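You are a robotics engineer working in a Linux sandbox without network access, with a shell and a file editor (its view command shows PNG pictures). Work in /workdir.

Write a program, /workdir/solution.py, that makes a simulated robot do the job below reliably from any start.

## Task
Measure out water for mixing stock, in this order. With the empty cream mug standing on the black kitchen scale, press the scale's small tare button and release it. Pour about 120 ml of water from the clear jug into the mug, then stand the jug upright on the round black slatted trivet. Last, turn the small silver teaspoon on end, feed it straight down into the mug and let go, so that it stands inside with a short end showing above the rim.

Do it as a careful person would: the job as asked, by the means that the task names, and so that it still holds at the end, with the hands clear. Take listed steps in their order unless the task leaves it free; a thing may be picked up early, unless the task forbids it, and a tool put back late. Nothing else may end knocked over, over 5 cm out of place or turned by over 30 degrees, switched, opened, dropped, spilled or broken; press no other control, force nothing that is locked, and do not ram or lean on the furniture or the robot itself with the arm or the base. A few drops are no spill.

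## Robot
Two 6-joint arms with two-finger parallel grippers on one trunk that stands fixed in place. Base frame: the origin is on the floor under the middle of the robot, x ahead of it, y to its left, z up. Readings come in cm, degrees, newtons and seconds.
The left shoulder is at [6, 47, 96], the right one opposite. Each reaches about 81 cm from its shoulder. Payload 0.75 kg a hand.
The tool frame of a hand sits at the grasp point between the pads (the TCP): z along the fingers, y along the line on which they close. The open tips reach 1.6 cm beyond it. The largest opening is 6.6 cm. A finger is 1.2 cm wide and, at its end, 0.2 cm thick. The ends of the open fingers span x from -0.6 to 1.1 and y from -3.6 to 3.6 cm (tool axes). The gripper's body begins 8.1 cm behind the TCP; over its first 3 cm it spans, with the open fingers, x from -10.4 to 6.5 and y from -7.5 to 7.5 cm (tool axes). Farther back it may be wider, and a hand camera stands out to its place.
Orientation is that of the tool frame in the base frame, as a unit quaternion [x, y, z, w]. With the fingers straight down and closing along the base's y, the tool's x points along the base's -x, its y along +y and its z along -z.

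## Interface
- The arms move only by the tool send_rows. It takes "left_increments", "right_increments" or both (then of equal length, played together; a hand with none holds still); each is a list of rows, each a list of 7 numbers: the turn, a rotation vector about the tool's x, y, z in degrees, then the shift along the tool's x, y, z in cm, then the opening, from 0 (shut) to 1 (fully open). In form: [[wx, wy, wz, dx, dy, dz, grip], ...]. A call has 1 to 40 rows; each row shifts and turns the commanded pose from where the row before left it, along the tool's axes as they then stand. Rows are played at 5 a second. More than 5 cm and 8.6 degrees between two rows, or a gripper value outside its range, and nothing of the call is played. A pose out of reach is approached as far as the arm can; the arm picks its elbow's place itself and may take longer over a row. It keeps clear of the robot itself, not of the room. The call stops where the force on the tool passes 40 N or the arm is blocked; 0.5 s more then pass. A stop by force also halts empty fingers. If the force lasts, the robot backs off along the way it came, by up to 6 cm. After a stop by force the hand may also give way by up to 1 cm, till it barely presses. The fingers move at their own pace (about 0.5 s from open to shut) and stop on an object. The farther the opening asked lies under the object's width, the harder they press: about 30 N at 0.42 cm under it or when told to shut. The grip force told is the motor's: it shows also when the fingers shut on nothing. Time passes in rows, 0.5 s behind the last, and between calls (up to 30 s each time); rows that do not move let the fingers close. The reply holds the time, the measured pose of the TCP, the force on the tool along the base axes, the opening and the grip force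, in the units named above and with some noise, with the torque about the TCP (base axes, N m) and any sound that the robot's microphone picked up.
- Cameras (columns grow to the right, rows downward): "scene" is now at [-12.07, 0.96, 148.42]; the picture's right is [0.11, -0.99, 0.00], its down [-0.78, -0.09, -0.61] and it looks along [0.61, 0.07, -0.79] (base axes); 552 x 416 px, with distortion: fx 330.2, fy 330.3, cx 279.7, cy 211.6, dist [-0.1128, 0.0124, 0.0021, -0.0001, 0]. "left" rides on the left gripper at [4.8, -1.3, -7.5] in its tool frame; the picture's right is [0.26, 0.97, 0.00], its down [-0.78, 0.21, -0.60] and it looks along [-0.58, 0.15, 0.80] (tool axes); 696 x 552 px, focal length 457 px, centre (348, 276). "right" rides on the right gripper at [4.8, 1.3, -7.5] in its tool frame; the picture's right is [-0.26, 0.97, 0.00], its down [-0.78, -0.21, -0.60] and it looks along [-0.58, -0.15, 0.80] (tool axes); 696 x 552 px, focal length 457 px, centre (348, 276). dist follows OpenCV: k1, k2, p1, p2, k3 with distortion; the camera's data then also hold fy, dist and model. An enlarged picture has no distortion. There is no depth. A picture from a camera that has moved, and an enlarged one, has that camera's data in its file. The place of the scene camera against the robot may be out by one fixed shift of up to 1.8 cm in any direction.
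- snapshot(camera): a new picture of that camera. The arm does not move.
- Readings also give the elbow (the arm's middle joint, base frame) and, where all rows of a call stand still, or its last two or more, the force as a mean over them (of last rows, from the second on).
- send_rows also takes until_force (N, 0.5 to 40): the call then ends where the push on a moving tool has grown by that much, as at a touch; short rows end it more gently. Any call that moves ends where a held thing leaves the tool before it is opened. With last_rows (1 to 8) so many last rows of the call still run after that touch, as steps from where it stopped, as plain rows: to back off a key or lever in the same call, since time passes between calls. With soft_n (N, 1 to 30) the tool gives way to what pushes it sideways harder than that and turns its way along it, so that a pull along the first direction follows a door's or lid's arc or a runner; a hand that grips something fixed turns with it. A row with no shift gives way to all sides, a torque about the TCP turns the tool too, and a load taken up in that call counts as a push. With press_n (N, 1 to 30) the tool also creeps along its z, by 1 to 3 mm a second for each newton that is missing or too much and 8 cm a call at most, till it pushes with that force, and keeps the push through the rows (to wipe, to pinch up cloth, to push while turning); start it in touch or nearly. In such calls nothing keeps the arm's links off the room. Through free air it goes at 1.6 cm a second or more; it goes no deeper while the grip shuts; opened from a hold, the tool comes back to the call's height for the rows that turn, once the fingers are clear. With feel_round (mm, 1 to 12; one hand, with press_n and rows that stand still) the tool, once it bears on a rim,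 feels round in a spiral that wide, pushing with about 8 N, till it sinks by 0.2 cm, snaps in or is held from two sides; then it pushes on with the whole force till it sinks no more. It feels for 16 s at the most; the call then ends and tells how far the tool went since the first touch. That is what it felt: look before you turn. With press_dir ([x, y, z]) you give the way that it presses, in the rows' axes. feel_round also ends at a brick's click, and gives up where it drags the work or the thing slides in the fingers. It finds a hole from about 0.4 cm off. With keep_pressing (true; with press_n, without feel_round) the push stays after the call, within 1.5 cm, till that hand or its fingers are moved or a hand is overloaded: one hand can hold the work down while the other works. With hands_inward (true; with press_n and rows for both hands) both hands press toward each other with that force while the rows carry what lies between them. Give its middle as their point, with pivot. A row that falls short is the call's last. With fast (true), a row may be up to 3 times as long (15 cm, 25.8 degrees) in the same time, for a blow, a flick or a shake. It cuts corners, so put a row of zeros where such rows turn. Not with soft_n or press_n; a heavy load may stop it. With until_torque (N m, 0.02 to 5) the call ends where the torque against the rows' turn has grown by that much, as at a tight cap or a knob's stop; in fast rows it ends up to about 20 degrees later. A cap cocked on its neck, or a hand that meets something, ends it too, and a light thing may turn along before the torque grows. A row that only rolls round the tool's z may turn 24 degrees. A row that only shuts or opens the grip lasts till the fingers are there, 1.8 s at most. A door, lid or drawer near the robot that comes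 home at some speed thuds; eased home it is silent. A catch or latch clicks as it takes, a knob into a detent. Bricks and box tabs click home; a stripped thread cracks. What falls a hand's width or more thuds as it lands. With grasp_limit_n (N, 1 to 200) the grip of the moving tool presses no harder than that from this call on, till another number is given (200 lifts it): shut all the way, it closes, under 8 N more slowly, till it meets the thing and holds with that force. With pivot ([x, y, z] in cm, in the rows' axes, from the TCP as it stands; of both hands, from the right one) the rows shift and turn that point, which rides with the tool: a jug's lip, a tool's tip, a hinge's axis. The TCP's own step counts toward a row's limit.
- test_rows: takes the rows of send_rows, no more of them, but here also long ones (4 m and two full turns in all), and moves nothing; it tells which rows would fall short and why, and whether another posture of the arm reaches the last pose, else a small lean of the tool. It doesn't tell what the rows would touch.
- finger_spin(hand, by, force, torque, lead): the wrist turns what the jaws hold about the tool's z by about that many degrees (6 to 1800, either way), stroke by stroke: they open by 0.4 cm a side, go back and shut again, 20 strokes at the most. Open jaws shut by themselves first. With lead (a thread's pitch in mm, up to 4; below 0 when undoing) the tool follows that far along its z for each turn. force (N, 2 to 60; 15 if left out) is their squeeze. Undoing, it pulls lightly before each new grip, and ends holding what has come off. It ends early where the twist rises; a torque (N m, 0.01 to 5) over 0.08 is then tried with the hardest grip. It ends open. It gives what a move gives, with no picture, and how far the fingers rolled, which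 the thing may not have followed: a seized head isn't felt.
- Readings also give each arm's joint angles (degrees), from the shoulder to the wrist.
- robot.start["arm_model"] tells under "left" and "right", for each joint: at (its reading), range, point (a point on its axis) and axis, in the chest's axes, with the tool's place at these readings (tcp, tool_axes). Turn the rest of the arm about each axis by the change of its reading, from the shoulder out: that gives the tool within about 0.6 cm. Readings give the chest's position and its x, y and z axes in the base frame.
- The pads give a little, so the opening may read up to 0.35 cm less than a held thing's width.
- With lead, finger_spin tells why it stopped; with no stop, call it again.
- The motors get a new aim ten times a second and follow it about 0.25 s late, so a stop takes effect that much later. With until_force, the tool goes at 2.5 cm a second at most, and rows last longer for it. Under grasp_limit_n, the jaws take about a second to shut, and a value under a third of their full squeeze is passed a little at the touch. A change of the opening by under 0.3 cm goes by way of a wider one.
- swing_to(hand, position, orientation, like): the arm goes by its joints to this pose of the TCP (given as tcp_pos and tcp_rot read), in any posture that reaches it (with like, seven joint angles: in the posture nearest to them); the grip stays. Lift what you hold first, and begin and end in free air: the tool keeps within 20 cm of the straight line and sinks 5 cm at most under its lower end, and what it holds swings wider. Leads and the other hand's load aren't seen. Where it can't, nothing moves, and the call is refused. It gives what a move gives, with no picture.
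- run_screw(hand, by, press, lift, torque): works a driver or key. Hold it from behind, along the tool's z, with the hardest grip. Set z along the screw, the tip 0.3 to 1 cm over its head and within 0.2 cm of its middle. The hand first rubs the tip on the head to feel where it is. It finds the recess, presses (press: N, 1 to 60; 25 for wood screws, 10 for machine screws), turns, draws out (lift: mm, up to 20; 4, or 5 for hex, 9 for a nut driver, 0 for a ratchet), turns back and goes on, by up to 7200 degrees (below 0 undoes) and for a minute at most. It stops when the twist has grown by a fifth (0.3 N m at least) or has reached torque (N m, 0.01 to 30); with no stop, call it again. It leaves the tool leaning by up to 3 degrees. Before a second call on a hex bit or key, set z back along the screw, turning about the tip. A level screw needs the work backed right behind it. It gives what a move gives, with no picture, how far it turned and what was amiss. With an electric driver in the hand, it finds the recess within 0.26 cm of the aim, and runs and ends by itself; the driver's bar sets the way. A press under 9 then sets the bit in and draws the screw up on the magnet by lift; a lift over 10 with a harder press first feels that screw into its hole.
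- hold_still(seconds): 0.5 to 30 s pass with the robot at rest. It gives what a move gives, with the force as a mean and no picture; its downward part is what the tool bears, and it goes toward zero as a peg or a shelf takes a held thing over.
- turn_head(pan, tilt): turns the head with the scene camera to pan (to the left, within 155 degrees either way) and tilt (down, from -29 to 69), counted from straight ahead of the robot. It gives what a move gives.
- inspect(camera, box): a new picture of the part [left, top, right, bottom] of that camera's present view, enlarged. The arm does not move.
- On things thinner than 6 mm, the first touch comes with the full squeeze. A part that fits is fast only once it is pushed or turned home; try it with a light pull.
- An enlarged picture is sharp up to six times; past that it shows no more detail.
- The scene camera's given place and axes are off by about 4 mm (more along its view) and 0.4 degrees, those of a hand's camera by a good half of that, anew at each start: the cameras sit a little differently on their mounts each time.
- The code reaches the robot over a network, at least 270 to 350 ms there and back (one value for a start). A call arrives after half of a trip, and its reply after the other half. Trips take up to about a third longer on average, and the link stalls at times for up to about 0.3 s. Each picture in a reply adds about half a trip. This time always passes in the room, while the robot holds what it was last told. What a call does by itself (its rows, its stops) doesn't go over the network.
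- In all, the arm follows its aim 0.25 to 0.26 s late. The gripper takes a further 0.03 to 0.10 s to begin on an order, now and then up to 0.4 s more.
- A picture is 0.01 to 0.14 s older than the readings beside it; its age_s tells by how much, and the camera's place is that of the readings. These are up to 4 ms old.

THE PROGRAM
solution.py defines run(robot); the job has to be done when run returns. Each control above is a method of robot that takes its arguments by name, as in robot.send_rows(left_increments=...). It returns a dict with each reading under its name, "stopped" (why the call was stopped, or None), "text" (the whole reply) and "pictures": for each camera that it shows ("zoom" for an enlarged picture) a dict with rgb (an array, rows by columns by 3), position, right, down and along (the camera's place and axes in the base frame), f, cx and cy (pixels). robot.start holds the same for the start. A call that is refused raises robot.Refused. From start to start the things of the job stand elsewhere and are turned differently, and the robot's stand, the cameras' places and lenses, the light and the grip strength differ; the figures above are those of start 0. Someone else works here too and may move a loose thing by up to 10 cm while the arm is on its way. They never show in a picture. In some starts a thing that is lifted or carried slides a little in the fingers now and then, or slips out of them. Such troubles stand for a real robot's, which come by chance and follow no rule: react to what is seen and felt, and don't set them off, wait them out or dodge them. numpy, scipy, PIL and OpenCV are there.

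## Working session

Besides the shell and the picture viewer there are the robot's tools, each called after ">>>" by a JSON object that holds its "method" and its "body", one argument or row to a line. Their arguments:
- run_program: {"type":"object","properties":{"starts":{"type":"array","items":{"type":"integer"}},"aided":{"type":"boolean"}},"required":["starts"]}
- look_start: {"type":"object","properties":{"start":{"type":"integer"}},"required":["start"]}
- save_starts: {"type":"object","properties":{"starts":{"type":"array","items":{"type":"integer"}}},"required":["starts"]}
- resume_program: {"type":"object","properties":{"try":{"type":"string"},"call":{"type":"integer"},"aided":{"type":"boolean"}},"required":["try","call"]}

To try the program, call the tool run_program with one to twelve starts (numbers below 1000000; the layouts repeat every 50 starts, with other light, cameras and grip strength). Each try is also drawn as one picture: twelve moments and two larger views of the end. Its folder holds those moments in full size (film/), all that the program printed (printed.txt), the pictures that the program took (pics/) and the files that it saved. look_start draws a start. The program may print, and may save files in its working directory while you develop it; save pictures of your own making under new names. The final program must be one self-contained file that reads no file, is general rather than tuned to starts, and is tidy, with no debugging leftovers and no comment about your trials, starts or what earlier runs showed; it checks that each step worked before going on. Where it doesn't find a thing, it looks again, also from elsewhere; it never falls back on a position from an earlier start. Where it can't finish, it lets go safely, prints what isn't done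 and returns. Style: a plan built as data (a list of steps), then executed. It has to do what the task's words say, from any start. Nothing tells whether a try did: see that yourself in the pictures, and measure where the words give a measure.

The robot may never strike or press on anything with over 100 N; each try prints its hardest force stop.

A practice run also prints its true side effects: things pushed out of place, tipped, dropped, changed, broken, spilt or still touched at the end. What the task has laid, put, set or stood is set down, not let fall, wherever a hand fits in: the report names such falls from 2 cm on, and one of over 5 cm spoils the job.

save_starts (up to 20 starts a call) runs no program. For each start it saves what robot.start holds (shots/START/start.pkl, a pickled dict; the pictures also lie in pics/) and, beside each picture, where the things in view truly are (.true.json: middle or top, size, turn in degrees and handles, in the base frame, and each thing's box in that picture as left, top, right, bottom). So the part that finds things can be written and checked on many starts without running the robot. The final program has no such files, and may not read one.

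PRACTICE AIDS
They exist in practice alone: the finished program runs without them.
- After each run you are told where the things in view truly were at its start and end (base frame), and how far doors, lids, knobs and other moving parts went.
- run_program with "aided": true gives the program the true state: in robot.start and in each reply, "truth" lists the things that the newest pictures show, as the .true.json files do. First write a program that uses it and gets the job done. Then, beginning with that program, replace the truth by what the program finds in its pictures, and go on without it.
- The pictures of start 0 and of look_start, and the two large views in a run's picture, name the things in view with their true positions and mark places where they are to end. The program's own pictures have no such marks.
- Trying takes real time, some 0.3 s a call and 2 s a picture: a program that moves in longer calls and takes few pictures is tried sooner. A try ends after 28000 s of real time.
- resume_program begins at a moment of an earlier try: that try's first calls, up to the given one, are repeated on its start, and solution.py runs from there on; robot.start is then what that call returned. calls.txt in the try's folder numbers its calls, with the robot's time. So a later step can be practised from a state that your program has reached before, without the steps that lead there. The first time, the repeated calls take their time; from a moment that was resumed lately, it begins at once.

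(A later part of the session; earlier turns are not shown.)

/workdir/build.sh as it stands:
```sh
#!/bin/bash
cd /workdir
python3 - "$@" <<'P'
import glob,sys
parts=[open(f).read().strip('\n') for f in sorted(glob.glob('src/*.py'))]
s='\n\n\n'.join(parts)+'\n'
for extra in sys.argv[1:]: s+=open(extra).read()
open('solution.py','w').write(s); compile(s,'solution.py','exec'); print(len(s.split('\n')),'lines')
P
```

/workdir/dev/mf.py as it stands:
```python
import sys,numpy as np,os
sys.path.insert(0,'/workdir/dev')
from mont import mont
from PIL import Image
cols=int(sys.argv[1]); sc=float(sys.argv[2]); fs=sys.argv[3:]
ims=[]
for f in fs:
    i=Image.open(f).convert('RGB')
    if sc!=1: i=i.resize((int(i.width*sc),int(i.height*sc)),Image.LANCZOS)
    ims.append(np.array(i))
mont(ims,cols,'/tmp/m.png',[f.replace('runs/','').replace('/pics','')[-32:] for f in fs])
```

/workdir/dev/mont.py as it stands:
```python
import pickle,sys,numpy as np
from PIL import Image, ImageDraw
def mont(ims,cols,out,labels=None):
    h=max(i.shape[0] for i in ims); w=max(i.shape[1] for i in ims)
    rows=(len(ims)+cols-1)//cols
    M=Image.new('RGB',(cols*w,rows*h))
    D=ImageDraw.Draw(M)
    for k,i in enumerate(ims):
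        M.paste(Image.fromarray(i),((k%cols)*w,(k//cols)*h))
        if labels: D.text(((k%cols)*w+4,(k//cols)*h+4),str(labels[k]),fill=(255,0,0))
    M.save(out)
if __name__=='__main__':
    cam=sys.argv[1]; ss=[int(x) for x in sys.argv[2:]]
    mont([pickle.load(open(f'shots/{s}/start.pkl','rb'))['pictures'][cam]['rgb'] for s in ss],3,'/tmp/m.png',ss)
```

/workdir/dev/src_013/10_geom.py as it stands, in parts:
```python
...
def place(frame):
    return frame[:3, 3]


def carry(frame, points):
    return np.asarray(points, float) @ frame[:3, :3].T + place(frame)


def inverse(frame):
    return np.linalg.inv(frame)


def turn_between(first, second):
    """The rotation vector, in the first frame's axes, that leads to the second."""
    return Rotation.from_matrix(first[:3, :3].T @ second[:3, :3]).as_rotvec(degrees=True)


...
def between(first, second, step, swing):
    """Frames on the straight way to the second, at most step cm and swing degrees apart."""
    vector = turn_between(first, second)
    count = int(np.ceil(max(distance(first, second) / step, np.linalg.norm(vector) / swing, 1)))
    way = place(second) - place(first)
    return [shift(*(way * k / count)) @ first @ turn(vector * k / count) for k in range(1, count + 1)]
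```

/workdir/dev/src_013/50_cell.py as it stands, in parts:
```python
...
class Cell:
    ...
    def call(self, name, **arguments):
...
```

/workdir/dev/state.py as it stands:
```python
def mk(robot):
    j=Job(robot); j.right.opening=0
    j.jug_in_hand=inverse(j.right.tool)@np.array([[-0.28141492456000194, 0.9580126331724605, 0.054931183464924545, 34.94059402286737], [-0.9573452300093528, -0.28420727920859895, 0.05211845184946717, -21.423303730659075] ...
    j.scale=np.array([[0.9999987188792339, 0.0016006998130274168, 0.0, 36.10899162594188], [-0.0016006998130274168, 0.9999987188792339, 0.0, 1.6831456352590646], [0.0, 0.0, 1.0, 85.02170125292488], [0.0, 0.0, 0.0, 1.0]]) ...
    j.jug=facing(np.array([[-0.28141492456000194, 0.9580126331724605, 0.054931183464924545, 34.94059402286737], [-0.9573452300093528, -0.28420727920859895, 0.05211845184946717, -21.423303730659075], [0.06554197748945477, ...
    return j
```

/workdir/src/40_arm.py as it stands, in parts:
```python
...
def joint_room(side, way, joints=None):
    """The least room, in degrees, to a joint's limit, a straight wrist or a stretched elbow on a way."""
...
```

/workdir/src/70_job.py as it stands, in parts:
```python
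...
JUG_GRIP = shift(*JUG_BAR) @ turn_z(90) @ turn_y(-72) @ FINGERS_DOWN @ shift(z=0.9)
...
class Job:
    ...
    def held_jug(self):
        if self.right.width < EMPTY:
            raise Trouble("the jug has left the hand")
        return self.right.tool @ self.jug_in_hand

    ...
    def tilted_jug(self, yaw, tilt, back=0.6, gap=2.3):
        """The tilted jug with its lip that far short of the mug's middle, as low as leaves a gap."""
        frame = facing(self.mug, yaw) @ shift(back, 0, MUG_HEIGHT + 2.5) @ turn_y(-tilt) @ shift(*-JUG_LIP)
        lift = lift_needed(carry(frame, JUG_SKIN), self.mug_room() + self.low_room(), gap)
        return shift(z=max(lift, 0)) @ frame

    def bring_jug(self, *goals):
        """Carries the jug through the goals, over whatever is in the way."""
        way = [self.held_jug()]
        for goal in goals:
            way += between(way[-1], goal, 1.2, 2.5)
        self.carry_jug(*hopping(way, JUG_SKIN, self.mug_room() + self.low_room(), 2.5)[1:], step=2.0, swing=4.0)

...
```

>>> {"method": "resume_program", "body": {
  "try": "014_start25",
  "call": 60,
  "aided": true
}}

```text
start 25: the program ran to its end; ended at 123 s after 4 calls; force stops 0; side effects: spilled 27 ml or g; water jug is still touched; something was spilt; picture: runs/017_start25/film.png
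truly, at the start (base frame, cm): kitchen scale tare button middle [27.7, -3.5, 86.9], slid to -0.0 (shut 0.0, open 0.2); water jug middle [36.4, -19.1, 92.2], turned 93.0 degrees; mug middle [38.1, 0.2, 91.5], turned -90.0 degrees; trivet middle [59.5, -14.6, 85.9], turned 82.0 degrees; teaspoon middle [37.7, 21.9, 85.7], turned -22.0 degrees; kitchen scale middle [36.3, 2.0, 85.9], turned -90.0 degrees
truly, at the end (base frame, cm): kitchen scale tare button middle [27.7, -3.5, 86.9], slid to -0.0 (shut 0.0, open 0.2); water jug middle [40.0, -13.0, 102.6], turned -79.0 degrees; mug middle [38.1, 0.2, 91.5], turned -90.0 degrees; trivet middle [59.5, -14.6, 85.9], turned 82.0 degrees; teaspoon middle [37.7, 21.9, 85.7], turned -22.0 degrees; kitchen scale middle [36.3, 2.0, 85.9], turned -90.0 degrees; heat knob middle [53.0, 40.8, 88.2], turned to -0.0 degrees (shut 0.0, open -250.0); fork middle [74.8, -3.0, 86.1], turned -82.0 degrees; packet drawer middle [47.6, 9.5, 73.7], slid to 0.0 (shut 0.0, open 33.0)
truly, parts that move: kitchen scale tare button slides from 0 (shut) to 2 (open) mm: -0 at the start, -0 to -0 on the way, -0 at the end; heat knob turns from 0 (shut) to -250 (open) degrees: -0 at the start, -0 to -0 on the way, -0 at the end; packet drawer slides from 0 (shut) to 330 (open) mm: 0 at the start, 0 to 0 on the way, 0 at the end
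 0.48 [ 56.9  -2.4 117.3 -90.1  48.8  85.3] [([40.0, -13.0, 102.6], -78.0, 28)]
 0.48 [ 56.9  -2.4 117.3 -90.1  48.8  85.3] [([40.0, -13.0, 102.6], -78.0, 28)]
 0.48 [ 56.9  -2.4 117.3 -90.1  48.8  85.3] [([40.0, -13.0, 102.6], -78.0, 28)]
```

```bash
cd /workdir; python3 dev/mf.py 3 0.9 $(ls runs/017_start25/pics/*zoom*.png | tail -3)
```

```text
(no output)
```

View /tmp/m.png

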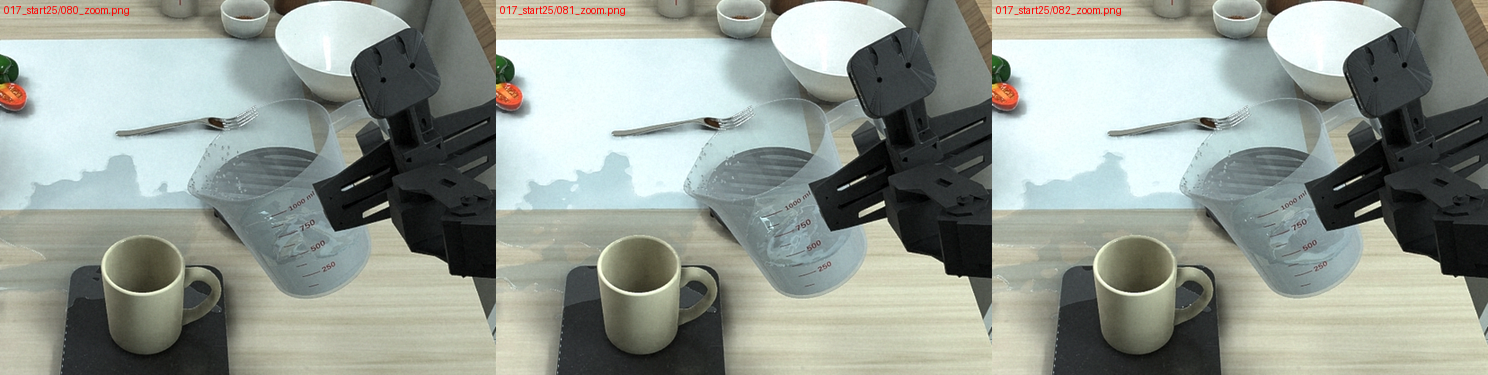

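```bash
cd /workdir; cat > dev/exp.py <<'E'

def run(robot):
    j=mk(robot); _state['cell']=j.cell
    st=lambda yaw:[j.tilted_jug(yaw,t,b,3.5) for t,b in ((0,13),(15,8),(28,3),(36,0.6))]
    yaw=max(range(-100,-59,5),key=lambda yaw:min(joint_room("right",[x@JUG_GRIP for x in st(yaw)+[j.tilted_jug(yaw,t) for t in(55,68)]]),15)-abs(yaw+78)/8)
    S=st(yaw); j.bring_jug(*S[:2])
    W=[S[1]]+between(S[1],S[2],1.2,2.5); W+=between(S[2],S[3],1.2,2.5); W=[w@inverse(j.jug_in_hand) for w in W]
    for a,b in zip(W,W[1:]):
        r=j.cell.call('send_rows',right_increments=[[*map(float,turn_between(a,b)),*map(float,place(inverse(a)@b)),0]])
        f=r['right_ft_force'],r['right_moment'],r['right_grip_force']
        r=robot.inspect(camera='scene',box=[220,90,400,225])
        t=[t for t in r.get('truth',[]) if t['name']=='water jug'][0]
        print(j.right.width,j.right.joints,t['centre'],t['yaw'],t['tilt'],t['handles'],np.array(t['centre'])-carry(j.held_jug(),[1.65,0,7.25]),f)
E
./build.sh dev/tail.py dev/state.py dev/exp.py
```

```text
1307 lines
```

>>> {"method": "resume_program", "body": {
  "try": "014_start25",
  "call": 60,
  "aided": true
}}

```text
start 25: the program ran to its end; ended at 137 s after 23 calls; force stops 0; side effects: spilled 4 ml or g; water jug is still touched; something was spilt; picture: runs/018_start25/film.png
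truly, at the start (base frame, cm): kitchen scale tare button middle [27.7, -3.5, 86.9], slid to -0.0 (shut 0.0, open 0.2); water jug middle [36.4, -19.1, 92.2], turned 93.0 degrees; mug middle [38.1, 0.2, 91.5], turned -90.0 degrees; trivet middle [59.5, -14.6, 85.9], turned 82.0 degrees; teaspoon middle [37.7, 21.9, 85.7], turned -22.0 degrees; kitchen scale middle [36.3, 2.0, 85.9], turned -90.0 degrees
truly, at the end (base frame, cm): kitchen scale tare button middle [27.7, -3.5, 86.9], slid to -0.0 (shut 0.0, open 0.2); water jug middle [38.6, -11.4, 105.8], turned -79.0 degrees; mug middle [38.1, 0.2, 91.5], turned -90.0 degrees; trivet middle [59.5, -14.6, 85.9], turned 82.0 degrees; teaspoon middle [37.7, 21.9, 85.7], turned -22.0 degrees; kitchen scale middle [36.3, 2.0, 85.9], turned -90.0 degrees; heat knob middle [53.0, 40.8, 88.2], turned to -0.0 degrees (shut 0.0, open -250.0); fork middle [74.8, -3.0, 86.1], turned -82.0 degrees
truly, parts that move: kitchen scale tare button slides from 0 (shut) to 2 (open) mm: -0 at the start, -0 to -0 on the way, -0 at the end; heat knob turns from 0 (shut) to -250 (open) degrees: -0 at the start, -0 to -0 on the way, -0 at the end; packet drawer slides from 0 (shut) to 330 (open) mm: 0 at the start, 0 to 0 on the way, 0 at the end
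0.34 [  49.4   -0.6  131.7 -112.5   42.1  120.9] [40.1, -16.2, 96.4] -80.0 18 [[41.5, -23.6, 99.3]] [-0.6 -0.  -0.9] ([1.8, 0.5, -16.2], [-0.35, -0.09, 0.23], 33.4)
0.34 [  50.8   -1.2  129.5 -108.    42.8  114.3] [40.1, -15.7, 97.4] -80.0 19 [[41.4, -23.0, 100.6]] [-0.6 -0.1 -0.9] ([3.3, -0.2, -16.6], [-0.35, 0.03, 0.4], 33.3)
0.34 [  52.2   -1.6  127.2 -103.5   43.7  107.9] [40.0, -15.2, 98.4] -80.0 21 [[41.3, -22.3, 101.8]] [-0.6 -0.2 -0.9] ([2.4, 0.6, -15.0], [-0.33, 0.02, 0.4], 32.9)
0.34 [ 53.5  -2.  125.  -99.7  44.9 102.1] [39.9, -14.7, 99.3] -81.0 23 [[41.2, -21.8, 103.0]] [-0.6 -0.3 -1. ] ([2.2, 0.5, -15.2], [-0.3, -0.06, 0.4], 32.7)
1.84 [ 54.4  -2.2 122.6 -96.4  45.6  96.3] [39.3, -14.1, 100.7] -79.0 26 [[40.9, -21.1, 104.3]] [-1.1 -0.2 -0.6] ([2.7, -3.0, -13.3], [-0.11, -0.18, 0.54], 5.2)
0.34 [ 55.8  -2.6 120.  -93.   47.1  90.8] [39.2, -13.6, 101.6] -79.0 27 [[40.8, -20.5, 105.5]] [-1.  -0.3 -1. ] ([0.8, -1.9, -14.7], [-0.26, -0.15, 0.43], 32.8)
0.34 [ 56.8  -2.6 117.3 -90.3  48.6  85.4] [39.1, -13.2, 102.8] -79.0 29 [[40.7, -19.9, 106.9]] [-1.1 -0.4 -1. ] ([-0.2, -3.8, -12.4], [-0.26, -0.17, 0.48], 32.8)
0.34 [ 58.   -2.6 115.2 -88.8  50.4  82. ] [39.0, -12.8, 103.8] -79.0 30 [[40.5, -19.4, 108.1]] [-1.1 -0.5 -1.1] ([-3.7, -8.9, -11.7], [-0.2, -0.22, 0.4], 33.0)
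0.34 [ 59.   -2.6 113.2 -87.5  51.6  78.6] [38.8, -12.3, 104.8] -79.0 31 [[40.3, -18.9, 109.3]] [-1.1 -0.5 -1.1] ([-5.3, -13.5, -9.3], [-0.21, -0.2, 0.41], 33.0)
0.34 [ 60.1  -1.8 110.8 -85.7  53.5  74.6] [38.7, -11.8, 105.4] -79.0 33 [[40.1, -18.2, 110.1]] [-1.1 -0.5 -1.1] ([-4.9, -13.3, -9.7], [-0.19, -0.25, 0.41], 32.8)
0.34 [ 61.   -1.  108.8 -85.1  54.9  71.6] [38.6, -11.4, 105.8] -79.0 35 [[40.0, -17.6, 110.7]] [-1.1 -0.6 -1.2] ([-5.2, -12.8, -9.9], [-0.22, -0.22, 0.42], 33.5)
```

```bash
cd /workdir; python3 dev/mf.py 4 0.7 $(ls runs/018_start25/pics/*zoom*.png | tail -11)
```

```text
(no output)
```

View /tmp/m.png

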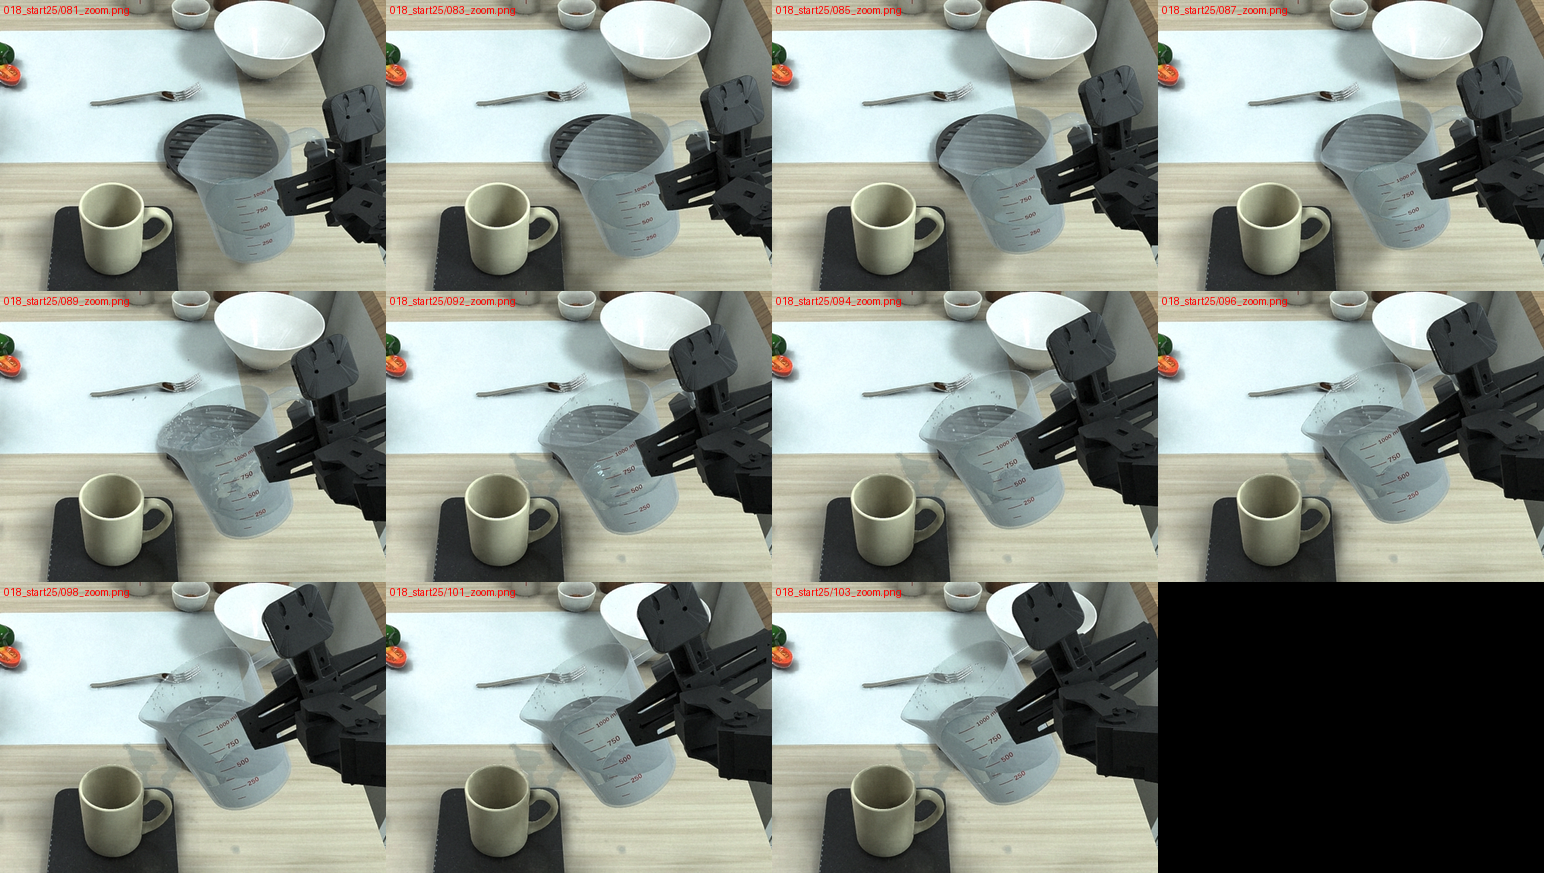

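```bash
cd /workdir && ls && wc -l src/*.py && cat build.sh && cat src/00_head.py src/10_geom.py src/40_arm.py
```

```text
build.sh
dev
pics
runs
shots
solution.py
src
start0
   18 src/00_head.py
   72 src/10_geom.py
  153 src/20_view.py
  131 src/30_shapes.py
  190 src/40_arm.py
   43 src/50_cell.py
  146 src/60_find.py
  419 src/70_job.py
   48 src/80_plan.py
 1220 total
#!/bin/bash
cd /workdir
python3 - "$@" <<'P'
import glob,sys
parts=[open(f).read().strip('\n') for f in sorted(glob.glob('src/*.py'))]
s='\n\n\n'.join(parts)+'\n'
for extra in sys.argv[1:]: s+=open(extra).read()
open('solution.py','w').write(s); compile(s,'solution.py','exec'); print(len(s.split('\n')),'lines')
P
"""Tares the scale, pours 120 ml into the mug, stands the jug on the trivet and the teaspoon in the mug.

Things are found by fitting their outlines to edges in the pictures. Frames are 4 x 4 matrices in the base
frame; lengths are in cm and angles in degrees.
"""
import re
from collections import Counter, namedtuple
from functools import cached_property
from itertools import product

import cv2
import numpy as np
from scipy.spatial.transform import Rotation


class Trouble(Exception):
    """A step did not work out."""

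# ---------------------------------------------------------------- frames


def shift(x=0.0, y=0.0, z=0.0):
    frame = np.eye(4)
    frame[:3, 3] = x, y, z
    return frame


def turn(vector):
    """The frame turned by a rotation vector given in degrees."""
    frame = np.eye(4)
    frame[:3, :3] = cv2.Rodrigues(np.radians(np.asarray(vector, float)))[0]
    return frame


def turn_x(angle):
    return turn([angle, 0, 0])


def turn_y(angle):
    return turn([0, angle, 0])


def turn_z(angle):
    return turn([0, 0, angle])


def place(frame):
    return frame[:3, 3]


def carry(frame, points):
    return np.asarray(points, float) @ frame[:3, :3].T + place(frame)


def inverse(frame):
    return np.linalg.inv(frame)


def turn_between(first, second):
    """The rotation vector, in the first frame's axes, that leads to the second."""
    return Rotation.from_matrix(first[:3, :3].T @ second[:3, :3]).as_rotvec(degrees=True)


def distance(first, second):
    return float(np.linalg.norm(place(first) - place(second)))


def heading(frame):
    return float(np.degrees(np.arctan2(frame[1, 0], frame[0, 0])))


def lean(frame):
    return float(np.degrees(np.arccos(np.clip(frame[2, 2], -1, 1))))


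def wrap(angle):
    return (angle + 180.0) % 360.0 - 180.0


def unit(vectors):
    return vectors / (np.linalg.norm(vectors, axis=-1, keepdims=True) + 1e-9)


def between(first, second, step, swing):
    """Frames on the straight way to the second, at most step cm and swing degrees apart."""
    vector = turn_between(first, second)
    count = int(np.ceil(max(distance(first, second) / step, np.linalg.norm(vector) / swing, 1)))
    way = place(second) - place(first)
    return [shift(*(way * k / count)) @ first @ turn(vector * k / count) for k in range(1, count + 1)]

# ---------------------------------------------------------------- arms

SHOULDERS = {"left": np.array([6.0, 47.0, 96.0]), "right": np.array([6.0, -47.0, 96.0])}
JOINT_SIGNS = {"left": np.array([-1, 1, 1, -1, 1, -1]), "right": np.ones(6)}
JOINT_LOW = np.array([-175.0, -104.0, 2.0, -175.0, 0.0, -175.0])
JOINT_HIGH = np.array([175.0, 70.0, 178.0, 175.0, 126.0, 175.0])
UPPER_ARM, FOREARM, HAND, ELBOW_OFFSET = 30.59, 30.0, 20.0, 11.25
FULL_OPENING = 6.6
FINGERTIP = 1.6
FINGERS_DOWN = turn_y(180)
TRAVEL_HEIGHT = TABLE + 18.5


def arm_frames(side, joints):
    """The frames of elbow and tool at these joint angles."""
    base, shoulder, elbow, roll, pitch, spin = joints
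    upper = shift(*SHOULDERS[side]) @ turn_z(base) @ turn_y(shoulder + ELBOW_OFFSET) @ shift(z=UPPER_ARM)
    lower = upper @ turn_y(elbow - ELBOW_OFFSET)
    return lower, lower @ shift(z=FOREARM) @ turn_z(roll) @ turn_y(pitch) @ turn_z(spin) @ shift(z=HAND)


def joints_for(side, tool, near=None):
    """Joint angles for a tool frame, counted on from those near; the elbow is stretched if it is too far."""
    wrist = carry(tool, [0, 0, -HAND]) - SHOULDERS[side]
    span = np.clip(np.linalg.norm(wrist), 1.0, UPPER_ARM + FOREARM)
    base = np.degrees(np.arctan2(wrist[1], wrist[0]))
    slope = np.degrees(np.arctan2(np.hypot(wrist[0], wrist[1]), wrist[2]))
    upper = slope - np.degrees(np.arccos(min(1, (UPPER_ARM**2 + span**2 - FOREARM**2) / (2 * UPPER_ARM * span))))
    lower = slope + np.degrees(np.arccos(min(1, (FOREARM**2 + span**2 - UPPER_ARM**2) / (2 * FOREARM * span))))
    rest = (turn_z(base) @ turn_y(lower)).T[:3, :3] @ tool[:3, :3]
    wrist_angles = np.degrees([np.arctan2(rest[1, 2], rest[0, 2]), np.arccos(np.clip(rest[2, 2], -1, 1)),
                               np.arctan2(rest[2, 1], -rest[2, 0])])
    joints = np.array([base, upper - ELBOW_OFFSET, lower - upper + ELBOW_OFFSET, *wrist_angles])
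    return joints if near is None else near + wrap(joints - near)


def joint_room(side, way, joints=None):
    """The least room, in degrees, to a joint's limit, a straight wrist or a stretched elbow on a way."""
    room = np.inf
    for tool in way:
        joints = joints_for(side, tool, joints)
        room = min(room, (joints - JOINT_LOW).min(), (JOINT_HIGH - joints).min(),
                   joints[4] - 8, (joints[2] - ELBOW_OFFSET - 8) / 2)
    return float(room)


def box(xs, ys, zs):
    return np.array([(x, y, z) for x in xs for y in ys for z in zs], float)


def finger_hulls(opening):
    """The corners of both fingers, in tool axes."""
    finger = np.vstack([box((-0.6, 0.8), (0, 0.2), (FINGERTIP,)), box((-3.0, 2.6), (0.3, 2.9), (-5.2,))])
    return [(finger + [0, opening / 2, 0]) * [1, side, 1] for side in (1, -1)]


def hand_hulls(opening):
    """The corners of the fingers, their rail, the two cameras and the wrist, in tool axes."""
    return finger_hulls(opening) + [box((-3.0, 3.0), (-7.5, 7.5), (-8.1, -11.0)),
                                    box((-3.0, 2.6), (-2.9 - opening / 2, 2.9 + opening / 2), (-5.2, -8.1)),
                                    box((3.0, 6.5), (-2.0, 2.0), (-7.0, -10.5)),
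                                    box((-10.4, -3.0), (-2.2, 2.2), (-9.0, -13.0)),
                                    box((-3.5, 3.5), (-3.0, 3.0), (-11.0, -23.0))]


def hand_points(opening):
    """Corners of the gripper and points halfway between them, in tool axes."""
    return np.vstack([np.unique(((hull[:, None] + hull) / 2).reshape(-1, 3), axis=0) for hull in hand_hulls(opening)])


def lift_needed(points, obstacles, gap):
    """How far points must rise to keep a gap from upright cylinders, each (middle, radius, top)."""
    lift = -np.inf
    for middle, radius, top in obstacles:
        beside = np.maximum(np.linalg.norm(points[:, :2] - middle[:2], axis=1) - radius, 0)
        near = beside < gap
        lift = (top + np.sqrt(gap**2 - beside[near]**2) - points[near, 2]).max(initial=lift)
    return float(lift)


def clearance(points, obstacles):
    """The least distance from points to the obstacles."""
    return min(np.hypot(np.maximum(np.linalg.norm(points[:, :2] - middle[:2], axis=1) - radius, 0),
                        np.maximum(points[:, 2] - top, 0)).min() for middle, radius, top in obstacles)


def level(top):
    """An obstacle that fills the room up to that height."""
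    return np.zeros(3), np.inf, top


def hopping(way, points, obstacles, gap):
    """The way, raised smoothly wherever points that ride on it would come too near an obstacle."""
    lifts = np.array([max(lift_needed(carry(frame, points), obstacles, gap), 0) for frame in way])
    index = np.arange(len(way))
    lifts = (lifts - 1.2 * np.abs(index[:, None] - index)).max(1)
    return [shift(z=lift) @ frame for lift, frame in zip(lifts, way)]


class Arm:
    """One arm. Moves are counted from the measured pose, so the arm's lag never makes it overshoot."""

    def __init__(self, cell, side):
        self.cell, self.side = cell, side
        self.opening = self.width

    def reading(self, name):
        return self.cell.readings[f"{self.side}_{name}"]

    @property
    def tool(self):
        frame = shift(*self.reading("tcp_pos"))
        frame[:3, :3] = Rotation.from_quat(self.reading("tcp_rot")).as_matrix()
        return frame

    @property
    def joints(self):
        return np.delete(self.reading("joint angles"), 2) * JOINT_SIGNS[self.side]

    @property
    def width(self):
        return self.reading("width")

    def hulls(self):
        elbow, tool = arm_frames(self.side, self.joints)[0], self.tool
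        limb = box((-3.5, 3.5), (-3.5, 3.5), (-3.5, 3.5))
        ends = [SHOULDERS[self.side], place(elbow), carry(tool, [0, 0, -HAND])]
        links = [np.vstack([limb + first, limb + second]) for first, second in zip(ends, ends[1:])]
        return [carry(tool, hull) for hull in hand_hulls(self.width)] + links

    def play(self, way, **options):
        """Sends one row for each frame of the way; tells why the robot stopped, or None."""
        rows, last = [], self.tool
        grip = float(np.clip(self.opening / FULL_OPENING, 0, 1))
        for frame in way:
            rows.append([*map(float, turn_between(last, frame)), *map(float, place(inverse(last) @ frame)), grip])
            last = frame
        for first in range(0, len(rows), 40):
            rows_now = {f"{self.side}_increments": rows[first:first + 40]}
            stopped = self.cell.call("send_rows", **rows_now, **options)["stopped"]
            if stopped:
                return stopped
        return None

    def route(self, goals, step, swing):
        way = [self.tool]
        for goal in goals:
            way += between(way[-1], goal, step, swing)
        return way[1:]

    def move(self, *goals, step=2.5, swing=6.0):
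        """Goes straight through the goals in free air."""
        stopped = self.play(self.route(goals, step, swing))
        if stopped:
            raise Trouble(f"the {self.side} arm was stopped: {stopped}")

    def settle(self, goal, within=0.2, tries=3, step=1.0, swing=3.0):
        """Goes to the goal and makes up for what the soft joints fall short by."""
        for _ in range(tries):
            if distance(self.tool, goal) < within and np.linalg.norm(turn_between(self.tool, goal)) < 4 * within:
                return
            self.move(goal, step=step, swing=swing)

    def travel(self, goal, load=None):
        """Goes to the goal joint by joint, high above the worktop, and then straight down to it."""
        points = hand_points(FULL_OPENING) if load is None else np.vstack([hand_points(self.width), load])
        start, end = (self.joints, joints_for(self.side, goal))
        count = int(np.abs(end - start).max() / 7) + 1
        way = [arm_frames(self.side, start + (end - start) * k / count)[1] for k in range(count + 1)]
        self.move(*hopping(way, points, [level(TRAVEL_HEIGHT)], 1.0), goal, step=3.0, swing=8.0)

    def touch_down(self, newtons):
        """Creeps straight down, by 2 cm or so, till the fingers bear on something with that force."""
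        stopped = self.play([self.tool] * 20, press_n=newtons, press_dir=(-self.tool[2, :3]).tolist())
        if stopped:
            raise Trouble(f"the {self.side} arm was stopped: {stopped}")

    def stand_by(self):
        """Backs off along the fingers and a little upwards, and goes to wait beside the scene."""
        rest = shift(28, np.sign(SHOULDERS[self.side][1]) * 45, 117) @ FINGERS_DOWN
        if lift_needed(carry(self.tool, hand_points(self.width)), [level(TRAVEL_HEIGHT)], 1.0) > 0:
            self.move(shift(z=2.5) @ self.tool @ shift(z=-9), step=1.5)
        if distance(self.tool, rest) > 4:
            self.travel(rest)

    def grip(self, opening):
        """Opens or shuts the fingers; a stop by force halts them, so they are then told once more."""
        self.opening = opening
        if self.play([self.tool] * 3):
            self.play([self.tool] * 3)
```

```bash
cd /workdir && cat src/70_job.py
```

```text
# ---------------------------------------------------------------- the job

WATER = 120
JUG_BAR, JUG_CORNER = np.array([9.65, 0, 9.0]), np.array([8.7, 0, 12.8])
JUG_GRIP = shift(*JUG_BAR) @ turn_z(90) @ turn_y(-72) @ FINGERS_DOWN @ shift(z=0.9)
JUG_SKIN = np.vstack([curve([JUG_LIP, (-6.2, 0, 12.5), (-5.8, 0, 11), (-JUG_FOOT, 0, 0)], 0.5)[0],
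                      *[ring(JUG_FOOT + height / JUG_HEIGHT, height, FULL_TURN[::3]) for height in range(0, 15, 2)]])
SPOON_PINCH = np.array([-5.1, 0, 0])
SPOON_AXIS = np.array([SPOON_TIP[0], 0, 0.7])
EMPTY = 0.08


def rating(side, way, obstacles, opening):
    """How comfortable a way of the tool is: the less of joint room and clearance, up to a limit."""
    points = hand_points(opening)
    return min(joint_room(side, way), 6 * min(clearance(carry(tool, points), obstacles) for tool in way), 22)


def facing(frame, yaw):
    """An upright frame at the same place with that heading."""
    return shift(*place(frame)) @ turn_z(yaw)


def around(frame, point, yaw):
    """The frame turned about the vertical through a point."""
    return shift(*point) @ turn_z(yaw) @ shift(*-point) @ frame


class Job:
    """Where the things are, and the steps that work on them."""

    def __init__(self, robot):
        self.cell = Cell(robot)
        self.left, self.right = self.cell.left, self.cell.right
        self.scale = self.mug = self.jug = self.trivet = self.spoon = None
        self.jug_in_hand = self.spoon_in_hand = None
        self.poured = None
        self.spoon_let_go = False

    # ------------------------------------------------------------ looking

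    def mug_room(self):
        parts = [(0, MUG_RADIUS, MUG_HEIGHT), (5.0, 1.4, 8.6), (6.4, 1.4, 7.9)]
        return [(carry(self.mug, [reach, 0, 0]), radius, place(self.mug)[2] + top) for reach, radius, top in parts]

    def jug_room(self):
        top = place(self.jug)[2] + JUG_HEIGHT
        return [(place(self.jug), JUG_RIM + 1, top), (carry(self.jug, [8, 0, 0]), 2.5, top)]

    def low_room(self):
        ends = [(carry(self.scale, [x, 0, 0]), 10.0, TABLE + SCALE_HEIGHT) for x in (-4, 4)]
        return [*ends, (place(self.trivet), TRIVET_RADIUS, TABLE + TRIVET_HEIGHT), level(TABLE)]

    def find_scale(self):
        """Finds the scale and the mug. The scale's known size tells the scene camera's true height."""
        scale = find(self.cell, SCALE, self.scale)
        error = place(scale)[2] - TABLE
        self.cell.eye_too_high += error
        self.scale = shift(z=-error) @ scale
        self.mug = self.scale @ MUG_ON_SCALE
        self.find_mug()

    def find_mug(self):
        mug = confirm(self.cell, MUG, self.mug)
        if mug is None:
            raise Trouble("the mug is not seen on the scale")
        self.mug = mug

    def weigh(self):
        display = place(self.scale @ DISPLAY)
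        for _ in range(3):
            view = self.cell.zoom(display, 5)
            grams = read_display(view, self.scale)
            if grams is None:
                grams = read_display(view, locate(view, display_outline, self.scale, (0, 0, 2, 1, 1, 0.5), display)[0])
            if grams is not None:
                return grams
        raise Trouble("the scale's display cannot be read")

    def survey(self):
        self.clear_hands()
        self.find_scale()
        self.jug = find(self.cell, JUG, self.jug)
        self.trivet = find(self.cell, TRIVET, self.trivet)

    def clear_hands(self):
        """Takes the empty hands out of the way, open."""
        for arm, load in ((self.left, self.spoon_in_hand), (self.right, self.jug_in_hand)):
            if load is None:
                if arm.opening < 3:
                    arm.grip(3.5)
                arm.stand_by()

    # ------------------------------------------------------------ the tare button

    def tare(self):
        def comfort(choice):
            arm, press = choice
            way = [self.scale @ press @ shift(z=-back) for back in (16, 0)]
            return rating(arm.side, way, self.mug_room() + self.jug_room(), 0)

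        presses = [BUTTON @ turn_z(yaw) @ turn_y(-22) @ FINGERS_DOWN @ shift(-0.45, 0, -FINGERTIP)
                   for yaw in (0, -15, 15)]
        arm, press = max(product((self.left, self.right), presses), key=comfort)
        arm.opening = 0
        arm.travel(self.scale @ press @ shift(z=-7))
        scale = self.scale
        for back, doubt in ((7, 1.0), (2.8, 0.4)):
            arm.settle(scale @ press @ shift(z=-back))
            scale = sight(self.cell, arm, panel_outline, scale, place(BUTTON), doubt)
        arm.settle(shift(z=1.0) @ scale @ press, within=0.15)
        arm.touch_down(5)
        arm.stand_by()
        self.find_scale()
        grams = self.weigh()
        if abs(grams) > 1:
            raise Trouble(f"the scale shows {grams} g after the press")

    # ------------------------------------------------------------ the jug

    def grip_rating(self, jug):
        grip = jug @ JUG_GRIP
        way = [grip @ shift(z=-12), grip, shift(z=6) @ grip]
        return rating("right", way, self.mug_room(), 3)

    def turn_jug(self):
        """Turns the jug where it stands, by the top of its handle, till the hand can take the handle from the side."""
        if self.jug_in_hand is not None:
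            return
        self.jug = find(self.cell, JUG, self.jug)
        best = max(range(-105, -84, 5), key=lambda yaw: self.grip_rating(facing(self.jug, yaw)))
        enough = self.grip_rating(facing(self.jug, best)) / 2
        for _ in range(3):
            if -120 < heading(self.jug) < -70 and self.grip_rating(self.jug) > enough:
                return
            self.swing_handle(best)
            self.jug = find(self.cell, JUG, self.jug)
        raise Trouble("the jug's handle does not come round")

    def swing_handle(self, yaw):
        def comfort(choice):
            flip, pinch, sweep = choice
            way = [self.jug @ turn_z(angle) @ pinch for angle in np.linspace(0, sweep, 14)]
            way = [shift(z=8) @ way[0], *way]
            return min(rating("right", way, self.mug_room(), 4), 12) - abs(sweep) / 90 - 3 * (flip == 0)

        arm, short = self.right, wrap(yaw - heading(self.jug))
        choices = [(flip, shift(*JUG_CORNER) @ turn_z(flip) @ FINGERS_DOWN, sweep)
                   for flip in (180, 0) for sweep in (short, short - 360 * np.sign(short))]
        _, pinch, sweep = max(choices, key=comfort)
        arm.opening = FULL_OPENING
        arm.travel(shift(z=7) @ self.jug @ pinch)
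        jug = self.jug
        for height, doubt in ((7, 1.0), (3.5, 0.4)):
            arm.settle(shift(z=height) @ jug @ pinch)
            jug = sight(self.cell, arm, jug_outline, jug, JUG_CORNER, doubt)
        arm.opening = 4.5
        arm.settle(jug @ pinch)
        arm.grip(0)
        if not 1.2 < arm.width < 3:
            raise Trouble("the fingers missed the top of the jug's handle")
        start = shift(z=0.5) @ arm.tool
        axis = carry(jug, [0, 0, JUG_CORNER[2]])
        arm.move(*[around(start, axis, angle) for angle in np.linspace(0, sweep, int(abs(sweep) / 4) + 2)])
        arm.grip(4.5)
        arm.stand_by()

    def lift_jug(self):
        if self.jug_in_hand is not None:
            return
        arm, jug = self.right, self.jug
        arm.opening = FULL_OPENING
        arm.travel(jug @ shift(-1.5) @ JUG_GRIP @ shift(z=-13))
        for inward, back, doubt in ((1.5, 13, 1.0), (0, 7.5, 0.5)):
            arm.settle(jug @ shift(-inward) @ JUG_GRIP @ shift(z=-back))
            jug = sight(self.cell, arm, jug_outline, jug, JUG_BAR, doubt)
        arm.opening = 3.2
        arm.settle(jug @ JUG_GRIP @ shift(z=-4.5))
        arm.settle(jug @ JUG_GRIP)
        arm.grip(0)
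        if not 0.3 < arm.width < 1.5:
            raise Trouble("the fingers missed the jug's handle")
        self.jug_in_hand = inverse(arm.tool) @ self.jug
        self.carry_jug(shift(z=4) @ self.jug @ turn_y(4), step=0.5)
        self.see_jug_in_hand()

    def held_jug(self):
        if self.right.width < EMPTY:
            raise Trouble("the jug has left the hand")
        return self.right.tool @ self.jug_in_hand

    def carry_jug(self, *goals, step=1.2, swing=3.0):
        self.right.move(*[goal @ inverse(self.jug_in_hand) for goal in goals], step=step, swing=swing)

    def see_jug_in_hand(self):
        """Measures how the jug hangs in the hand, unless the arm hides too much of it."""
        guess = self.held_jug()
        view = self.cell.zoom(carry(guess, [0, 0, JUG_HEIGHT / 2]), 14)
        fits = [locate(view, jug_outline, guess, doubt * np.array([4, 4, 4, 1, 1, 1]), carry(guess, JUG_BAR))
                for doubt in (0.6, 1.5)]
        jug, match = fits[int(fits[1][1] > fits[0][1] + 0.05)]
        if match > 0.38:
            self.jug_in_hand = inverse(self.right.tool) @ jug

    def tilted_jug(self, yaw, tilt, back=0.6, gap=2.3):
        """The tilted jug with its lip that far short of the mug's middle, as low as leaves a gap."""
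        frame = facing(self.mug, yaw) @ shift(back, 0, MUG_HEIGHT + 2.5) @ turn_y(-tilt) @ shift(*-JUG_LIP)
        lift = lift_needed(carry(frame, JUG_SKIN), self.mug_room() + self.low_room(), gap)
        return shift(z=max(lift, 0)) @ frame

    def bring_jug(self, *goals):
        """Carries the jug through the goals, over whatever is in the way."""
        way = [self.held_jug()]
        for goal in goals:
            way += between(way[-1], goal, 1.2, 2.5)
        self.carry_jug(*hopping(way, JUG_SKIN, self.mug_room() + self.low_room(), 2.5)[1:], step=2.0, swing=4.0)

    def pour(self):
        if self.poured is not None:
            return

        def stations(yaw):
            return [self.tilted_jug(yaw, tilt, back, 3.5) for tilt, back in ((0, 13), (15, 8), (28, 3), (36, 0.6))]

        def comfort(yaw):
            way = stations(yaw) + [self.tilted_jug(yaw, tilt) for tilt in (55, 68)]
            return min(joint_room("right", [jug @ JUG_GRIP for jug in way]), 15) - abs(yaw + 78) / 8

        self.find_scale()
        yaw = max(range(-100, -59, 5), key=comfort)
        self.bring_jug(*stations(yaw))
        try:
            tilt, grams = 36.0, self.weigh()
            while grams < WATER - 7:
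                tilt = self.meter_water(yaw, self.start_flow(yaw, tilt, grams)) - 9
                self.carry_jug(self.tilted_jug(yaw, tilt, gap=4.0), swing=4.0)
                self.cell.call("hold_still", seconds=1.5)
                grams = self.weigh()
            self.poured = grams
        finally:
            self.carry_jug(*stations(yaw)[::-1])

    def tilt_jug(self, yaw, tilt):
        if tilt > 85:
            raise Trouble("the jug gives no more water")
        self.held_jug()
        self.carry_jug(self.tilted_jug(yaw, tilt), swing=2.0)

    def start_flow(self, yaw, tilt, grams):
        """Tilts the jug, with its lip kept over the mug, till the scale's reading rises; gives the tilt."""
        while self.weigh() < grams + 2:
            if tilt < 50:
                self.find_mug()
                self.see_jug_in_hand()
            tilt += np.clip((55 - tilt) / 3, 0.8, 5)
            self.tilt_jug(yaw, tilt)
        return tilt

    def meter_water(self, yaw, tilt):
        """Keeps up a flow that slows as the amount nears, till it is time to stop; gives the tilt."""
        grams, gain = self.weigh(), 0
        while grams + gain <= WATER:
            before, grams = grams, self.weigh()
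            gain, missing = grams - before, WATER - grams
            if gain < 1 + missing / 40:
                if missing < 3:
                    break
                tilt += np.clip(missing / 80, 0.3, 0.9)
                self.tilt_jug(yaw, tilt)
                grams = self.weigh()
        return tilt

    def set_jug_down(self, goal):
        self.carry_jug(shift(z=1.2) @ goal, step=0.6)
        self.carry_jug(shift(z=-0.2) @ goal, step=0.4)
        self.right.touch_down(3)
        self.right.grip(3.2)
        self.jug, self.jug_in_hand = goal, None
        self.right.stand_by()

    def stand_jug(self):
        def goal_at(yaw):
            return shift(z=TRIVET_HEIGHT) @ facing(self.trivet, yaw)

        def comfort(yaw):
            grip = goal_at(yaw) @ JUG_GRIP
            way = [shift(z=4) @ grip, grip, grip @ shift(z=-9)]
            return rating("right", way, self.mug_room(), 3) - abs(yaw + 95) / 20

        for _ in range(4):
            yaw = max(range(-125, -79, 5), key=comfort)
            self.bring_jug(shift(z=3) @ goal_at(yaw))
            self.see_jug_in_hand()
            self.trivet = find(self.cell, TRIVET, self.trivet)
            if distance(self.held_jug(), shift(z=3) @ goal_at(yaw)) < 2:
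                break
        else:
            raise Trouble("the jug does not come over the trivet")
        self.set_jug_down(goal_at(yaw))
        self.jug, self.trivet = find(self.cell, JUG, self.jug), find(self.cell, TRIVET, self.trivet)
        if distance(self.jug, goal_at(yaw)) > TRIVET_RADIUS - JUG_FOOT:
            raise Trouble("the jug does not stand on the trivet")

    # ------------------------------------------------------------ the teaspoon

    def spoon_weighs(self):
        return self.weigh() > self.poured + 10

    def pick_spoon(self):
        def pinch_of(forward, aside, twist=0):
            return shift(*SPOON_PINCH) @ turn([aside, forward, 0]) @ turn_z(twist) @ FINGERS_DOWN @ shift(z=-FINGERTIP)

        def comfort(choice):
            way = [shift(z=height) @ self.spoon @ pinch_of(*choice) for height in (9, 0)]
            room = rating("left", way, self.mug_room() + self.jug_room(), 3)
            return min(room, 14) - np.abs(choice) @ [0.4, 0.6, 0.3]

        if self.spoon_in_hand is not None or self.spoon_let_go:
            return
        arm = self.left
        self.find_scale()
        spoon = self.spoon = find(self.cell, SPOON, self.spoon)
        choice = max(product((0, 8), (0, 10, -10), (0, 10, -10, 20, -20)), key=comfort)
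        pinch = pinch_of(*choice)
        arm.opening = 4.5
        arm.travel(shift(z=8) @ spoon @ pinch)
        for height, doubt in ((8, 0.8), (3, 0.4)):
            arm.settle(shift(z=height) @ spoon @ pinch)
            spoon = sight(self.cell, arm, spoon_outline, spoon, SPOON_PINCH, doubt)
        arm.opening = 2.8
        arm.settle(shift(z=1.2) @ spoon @ pinch)
        arm.touch_down(4)
        arm.grip(0)
        arm.move(shift(z=5) @ arm.tool, step=0.7)
        if not EMPTY < arm.width < 1.2:
            raise Trouble("the fingers missed the teaspoon")
        self.spoon_in_hand = inverse(pinch_of(*choice[:2]))

    def see_spoon_in_hand(self, doubt):
        """Measures how the spoon lies in the hand, whichever way it has rolled between the fingers."""
        if self.left.width < EMPTY:
            raise Trouble("the teaspoon has left the hand")
        guess = self.left.tool @ self.spoon_in_hand
        view, fits = self.cell.zoom(place(guess), 10), []
        for angle in (0, 180) if self.left.width > 0.5 else (90, -90):
            roll = shift(*SPOON_AXIS) @ turn_x(angle) @ shift(*-SPOON_AXIS)
            spread = doubt * np.array([4, 4, 4, 1.2, 1.2, 0.6])
            spoon, match = locate(view, spoon_outline, guess @ roll, spread, carry(guess, SPOON_PINCH))
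            fits.append((match, spoon @ inverse(roll)))
        match, spoon = max(fits, key=lambda fit: fit[0])
        if match < 0.35:
            raise Trouble("the teaspoon is not seen in the hand")
        self.spoon_in_hand = inverse(self.left.tool) @ spoon

    def feed_spoon(self):
        def tool_at(yaw, height):
            """The hand with the spoon on end over the mug, its tip that high above the mug's foot."""
            spoon = facing(self.mug, yaw) @ shift(0.5, 0, height) @ turn_y(90) @ shift(*-SPOON_AXIS)
            return spoon @ inverse(self.spoon_in_hand)

        def comfort(yaw):
            way = [tool_at(yaw, MUG_HEIGHT + 3), tool_at(yaw, MUG_FLOOR), tool_at(yaw, MUG_FLOOR) @ shift(z=-6)]
            return rating("left", way, self.jug_room(), 3) - abs(yaw - 95) / 10

        def lower_to(height):
            arm.move(tool_at(yaw, height), step=0.7)
            return self.spoon_weighs()

        if self.spoon_let_go:
            return
        arm = self.left
        yaw = max(range(70, 126, 5), key=comfort)
        arm.travel(tool_at(yaw, MUG_HEIGHT + 3.5), carry(self.spoon_in_hand, SPOON_SHAPE))
        for doubt in (1.0, 0.5, 0.5, 0.5):
            arm.settle(tool_at(yaw, MUG_HEIGHT + 3))
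            self.find_mug()
            self.see_spoon_in_hand(doubt)
            if distance(arm.tool, tool_at(yaw, MUG_HEIGHT + 3)) < 0.6:
                break
        if any(lower_to(MUG_HEIGHT - depth) for depth in (0, 1.5, 4)):
            raise Trouble("the teaspoon meets the mug's rim")
        if not any(lower_to(MUG_FLOOR + height) for height in np.arange(1.6, -2.1, -0.4)):
            raise Trouble("the teaspoon does not reach the bottom of the mug")
        arm.grip(3.0)
        self.spoon_in_hand, self.spoon_let_go = None, True
        arm.move(shift(z=3) @ arm.tool, step=1.0)
        arm.stand_by()

    def check_spoon(self):
        if not self.spoon_weighs():
            self.spoon, self.spoon_let_go = None, False
            raise Trouble("the scale does not bear the teaspoon")

    # ------------------------------------------------------------ after trouble

    def recover(self):
        """Takes the empty hands out of the way, and a held jug back over the place that it came from."""
        if self.right.width < EMPTY:
            self.jug_in_hand = None
        if self.left.width < EMPTY:
            self.spoon_in_hand = None
        self.clear_hands()
        if self.jug_in_hand is not None:
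            self.bring_jug(shift(z=3) @ self.jug)
            self.see_jug_in_hand()
            self.trivet = find(self.cell, TRIVET, self.trivet)

    def put_jug_back(self):
        if self.jug_in_hand is not None:
            self.bring_jug(shift(z=3) @ self.jug)
            self.set_jug_down(self.jug)

    def put_spoon_back(self):
        if self.spoon_in_hand is not None:
            tool = self.spoon @ inverse(self.spoon_in_hand)
            self.left.travel(shift(z=2) @ tool, carry(self.spoon_in_hand, SPOON_SHAPE))
            self.left.touch_down(4)
            self.spoon_in_hand = None
```

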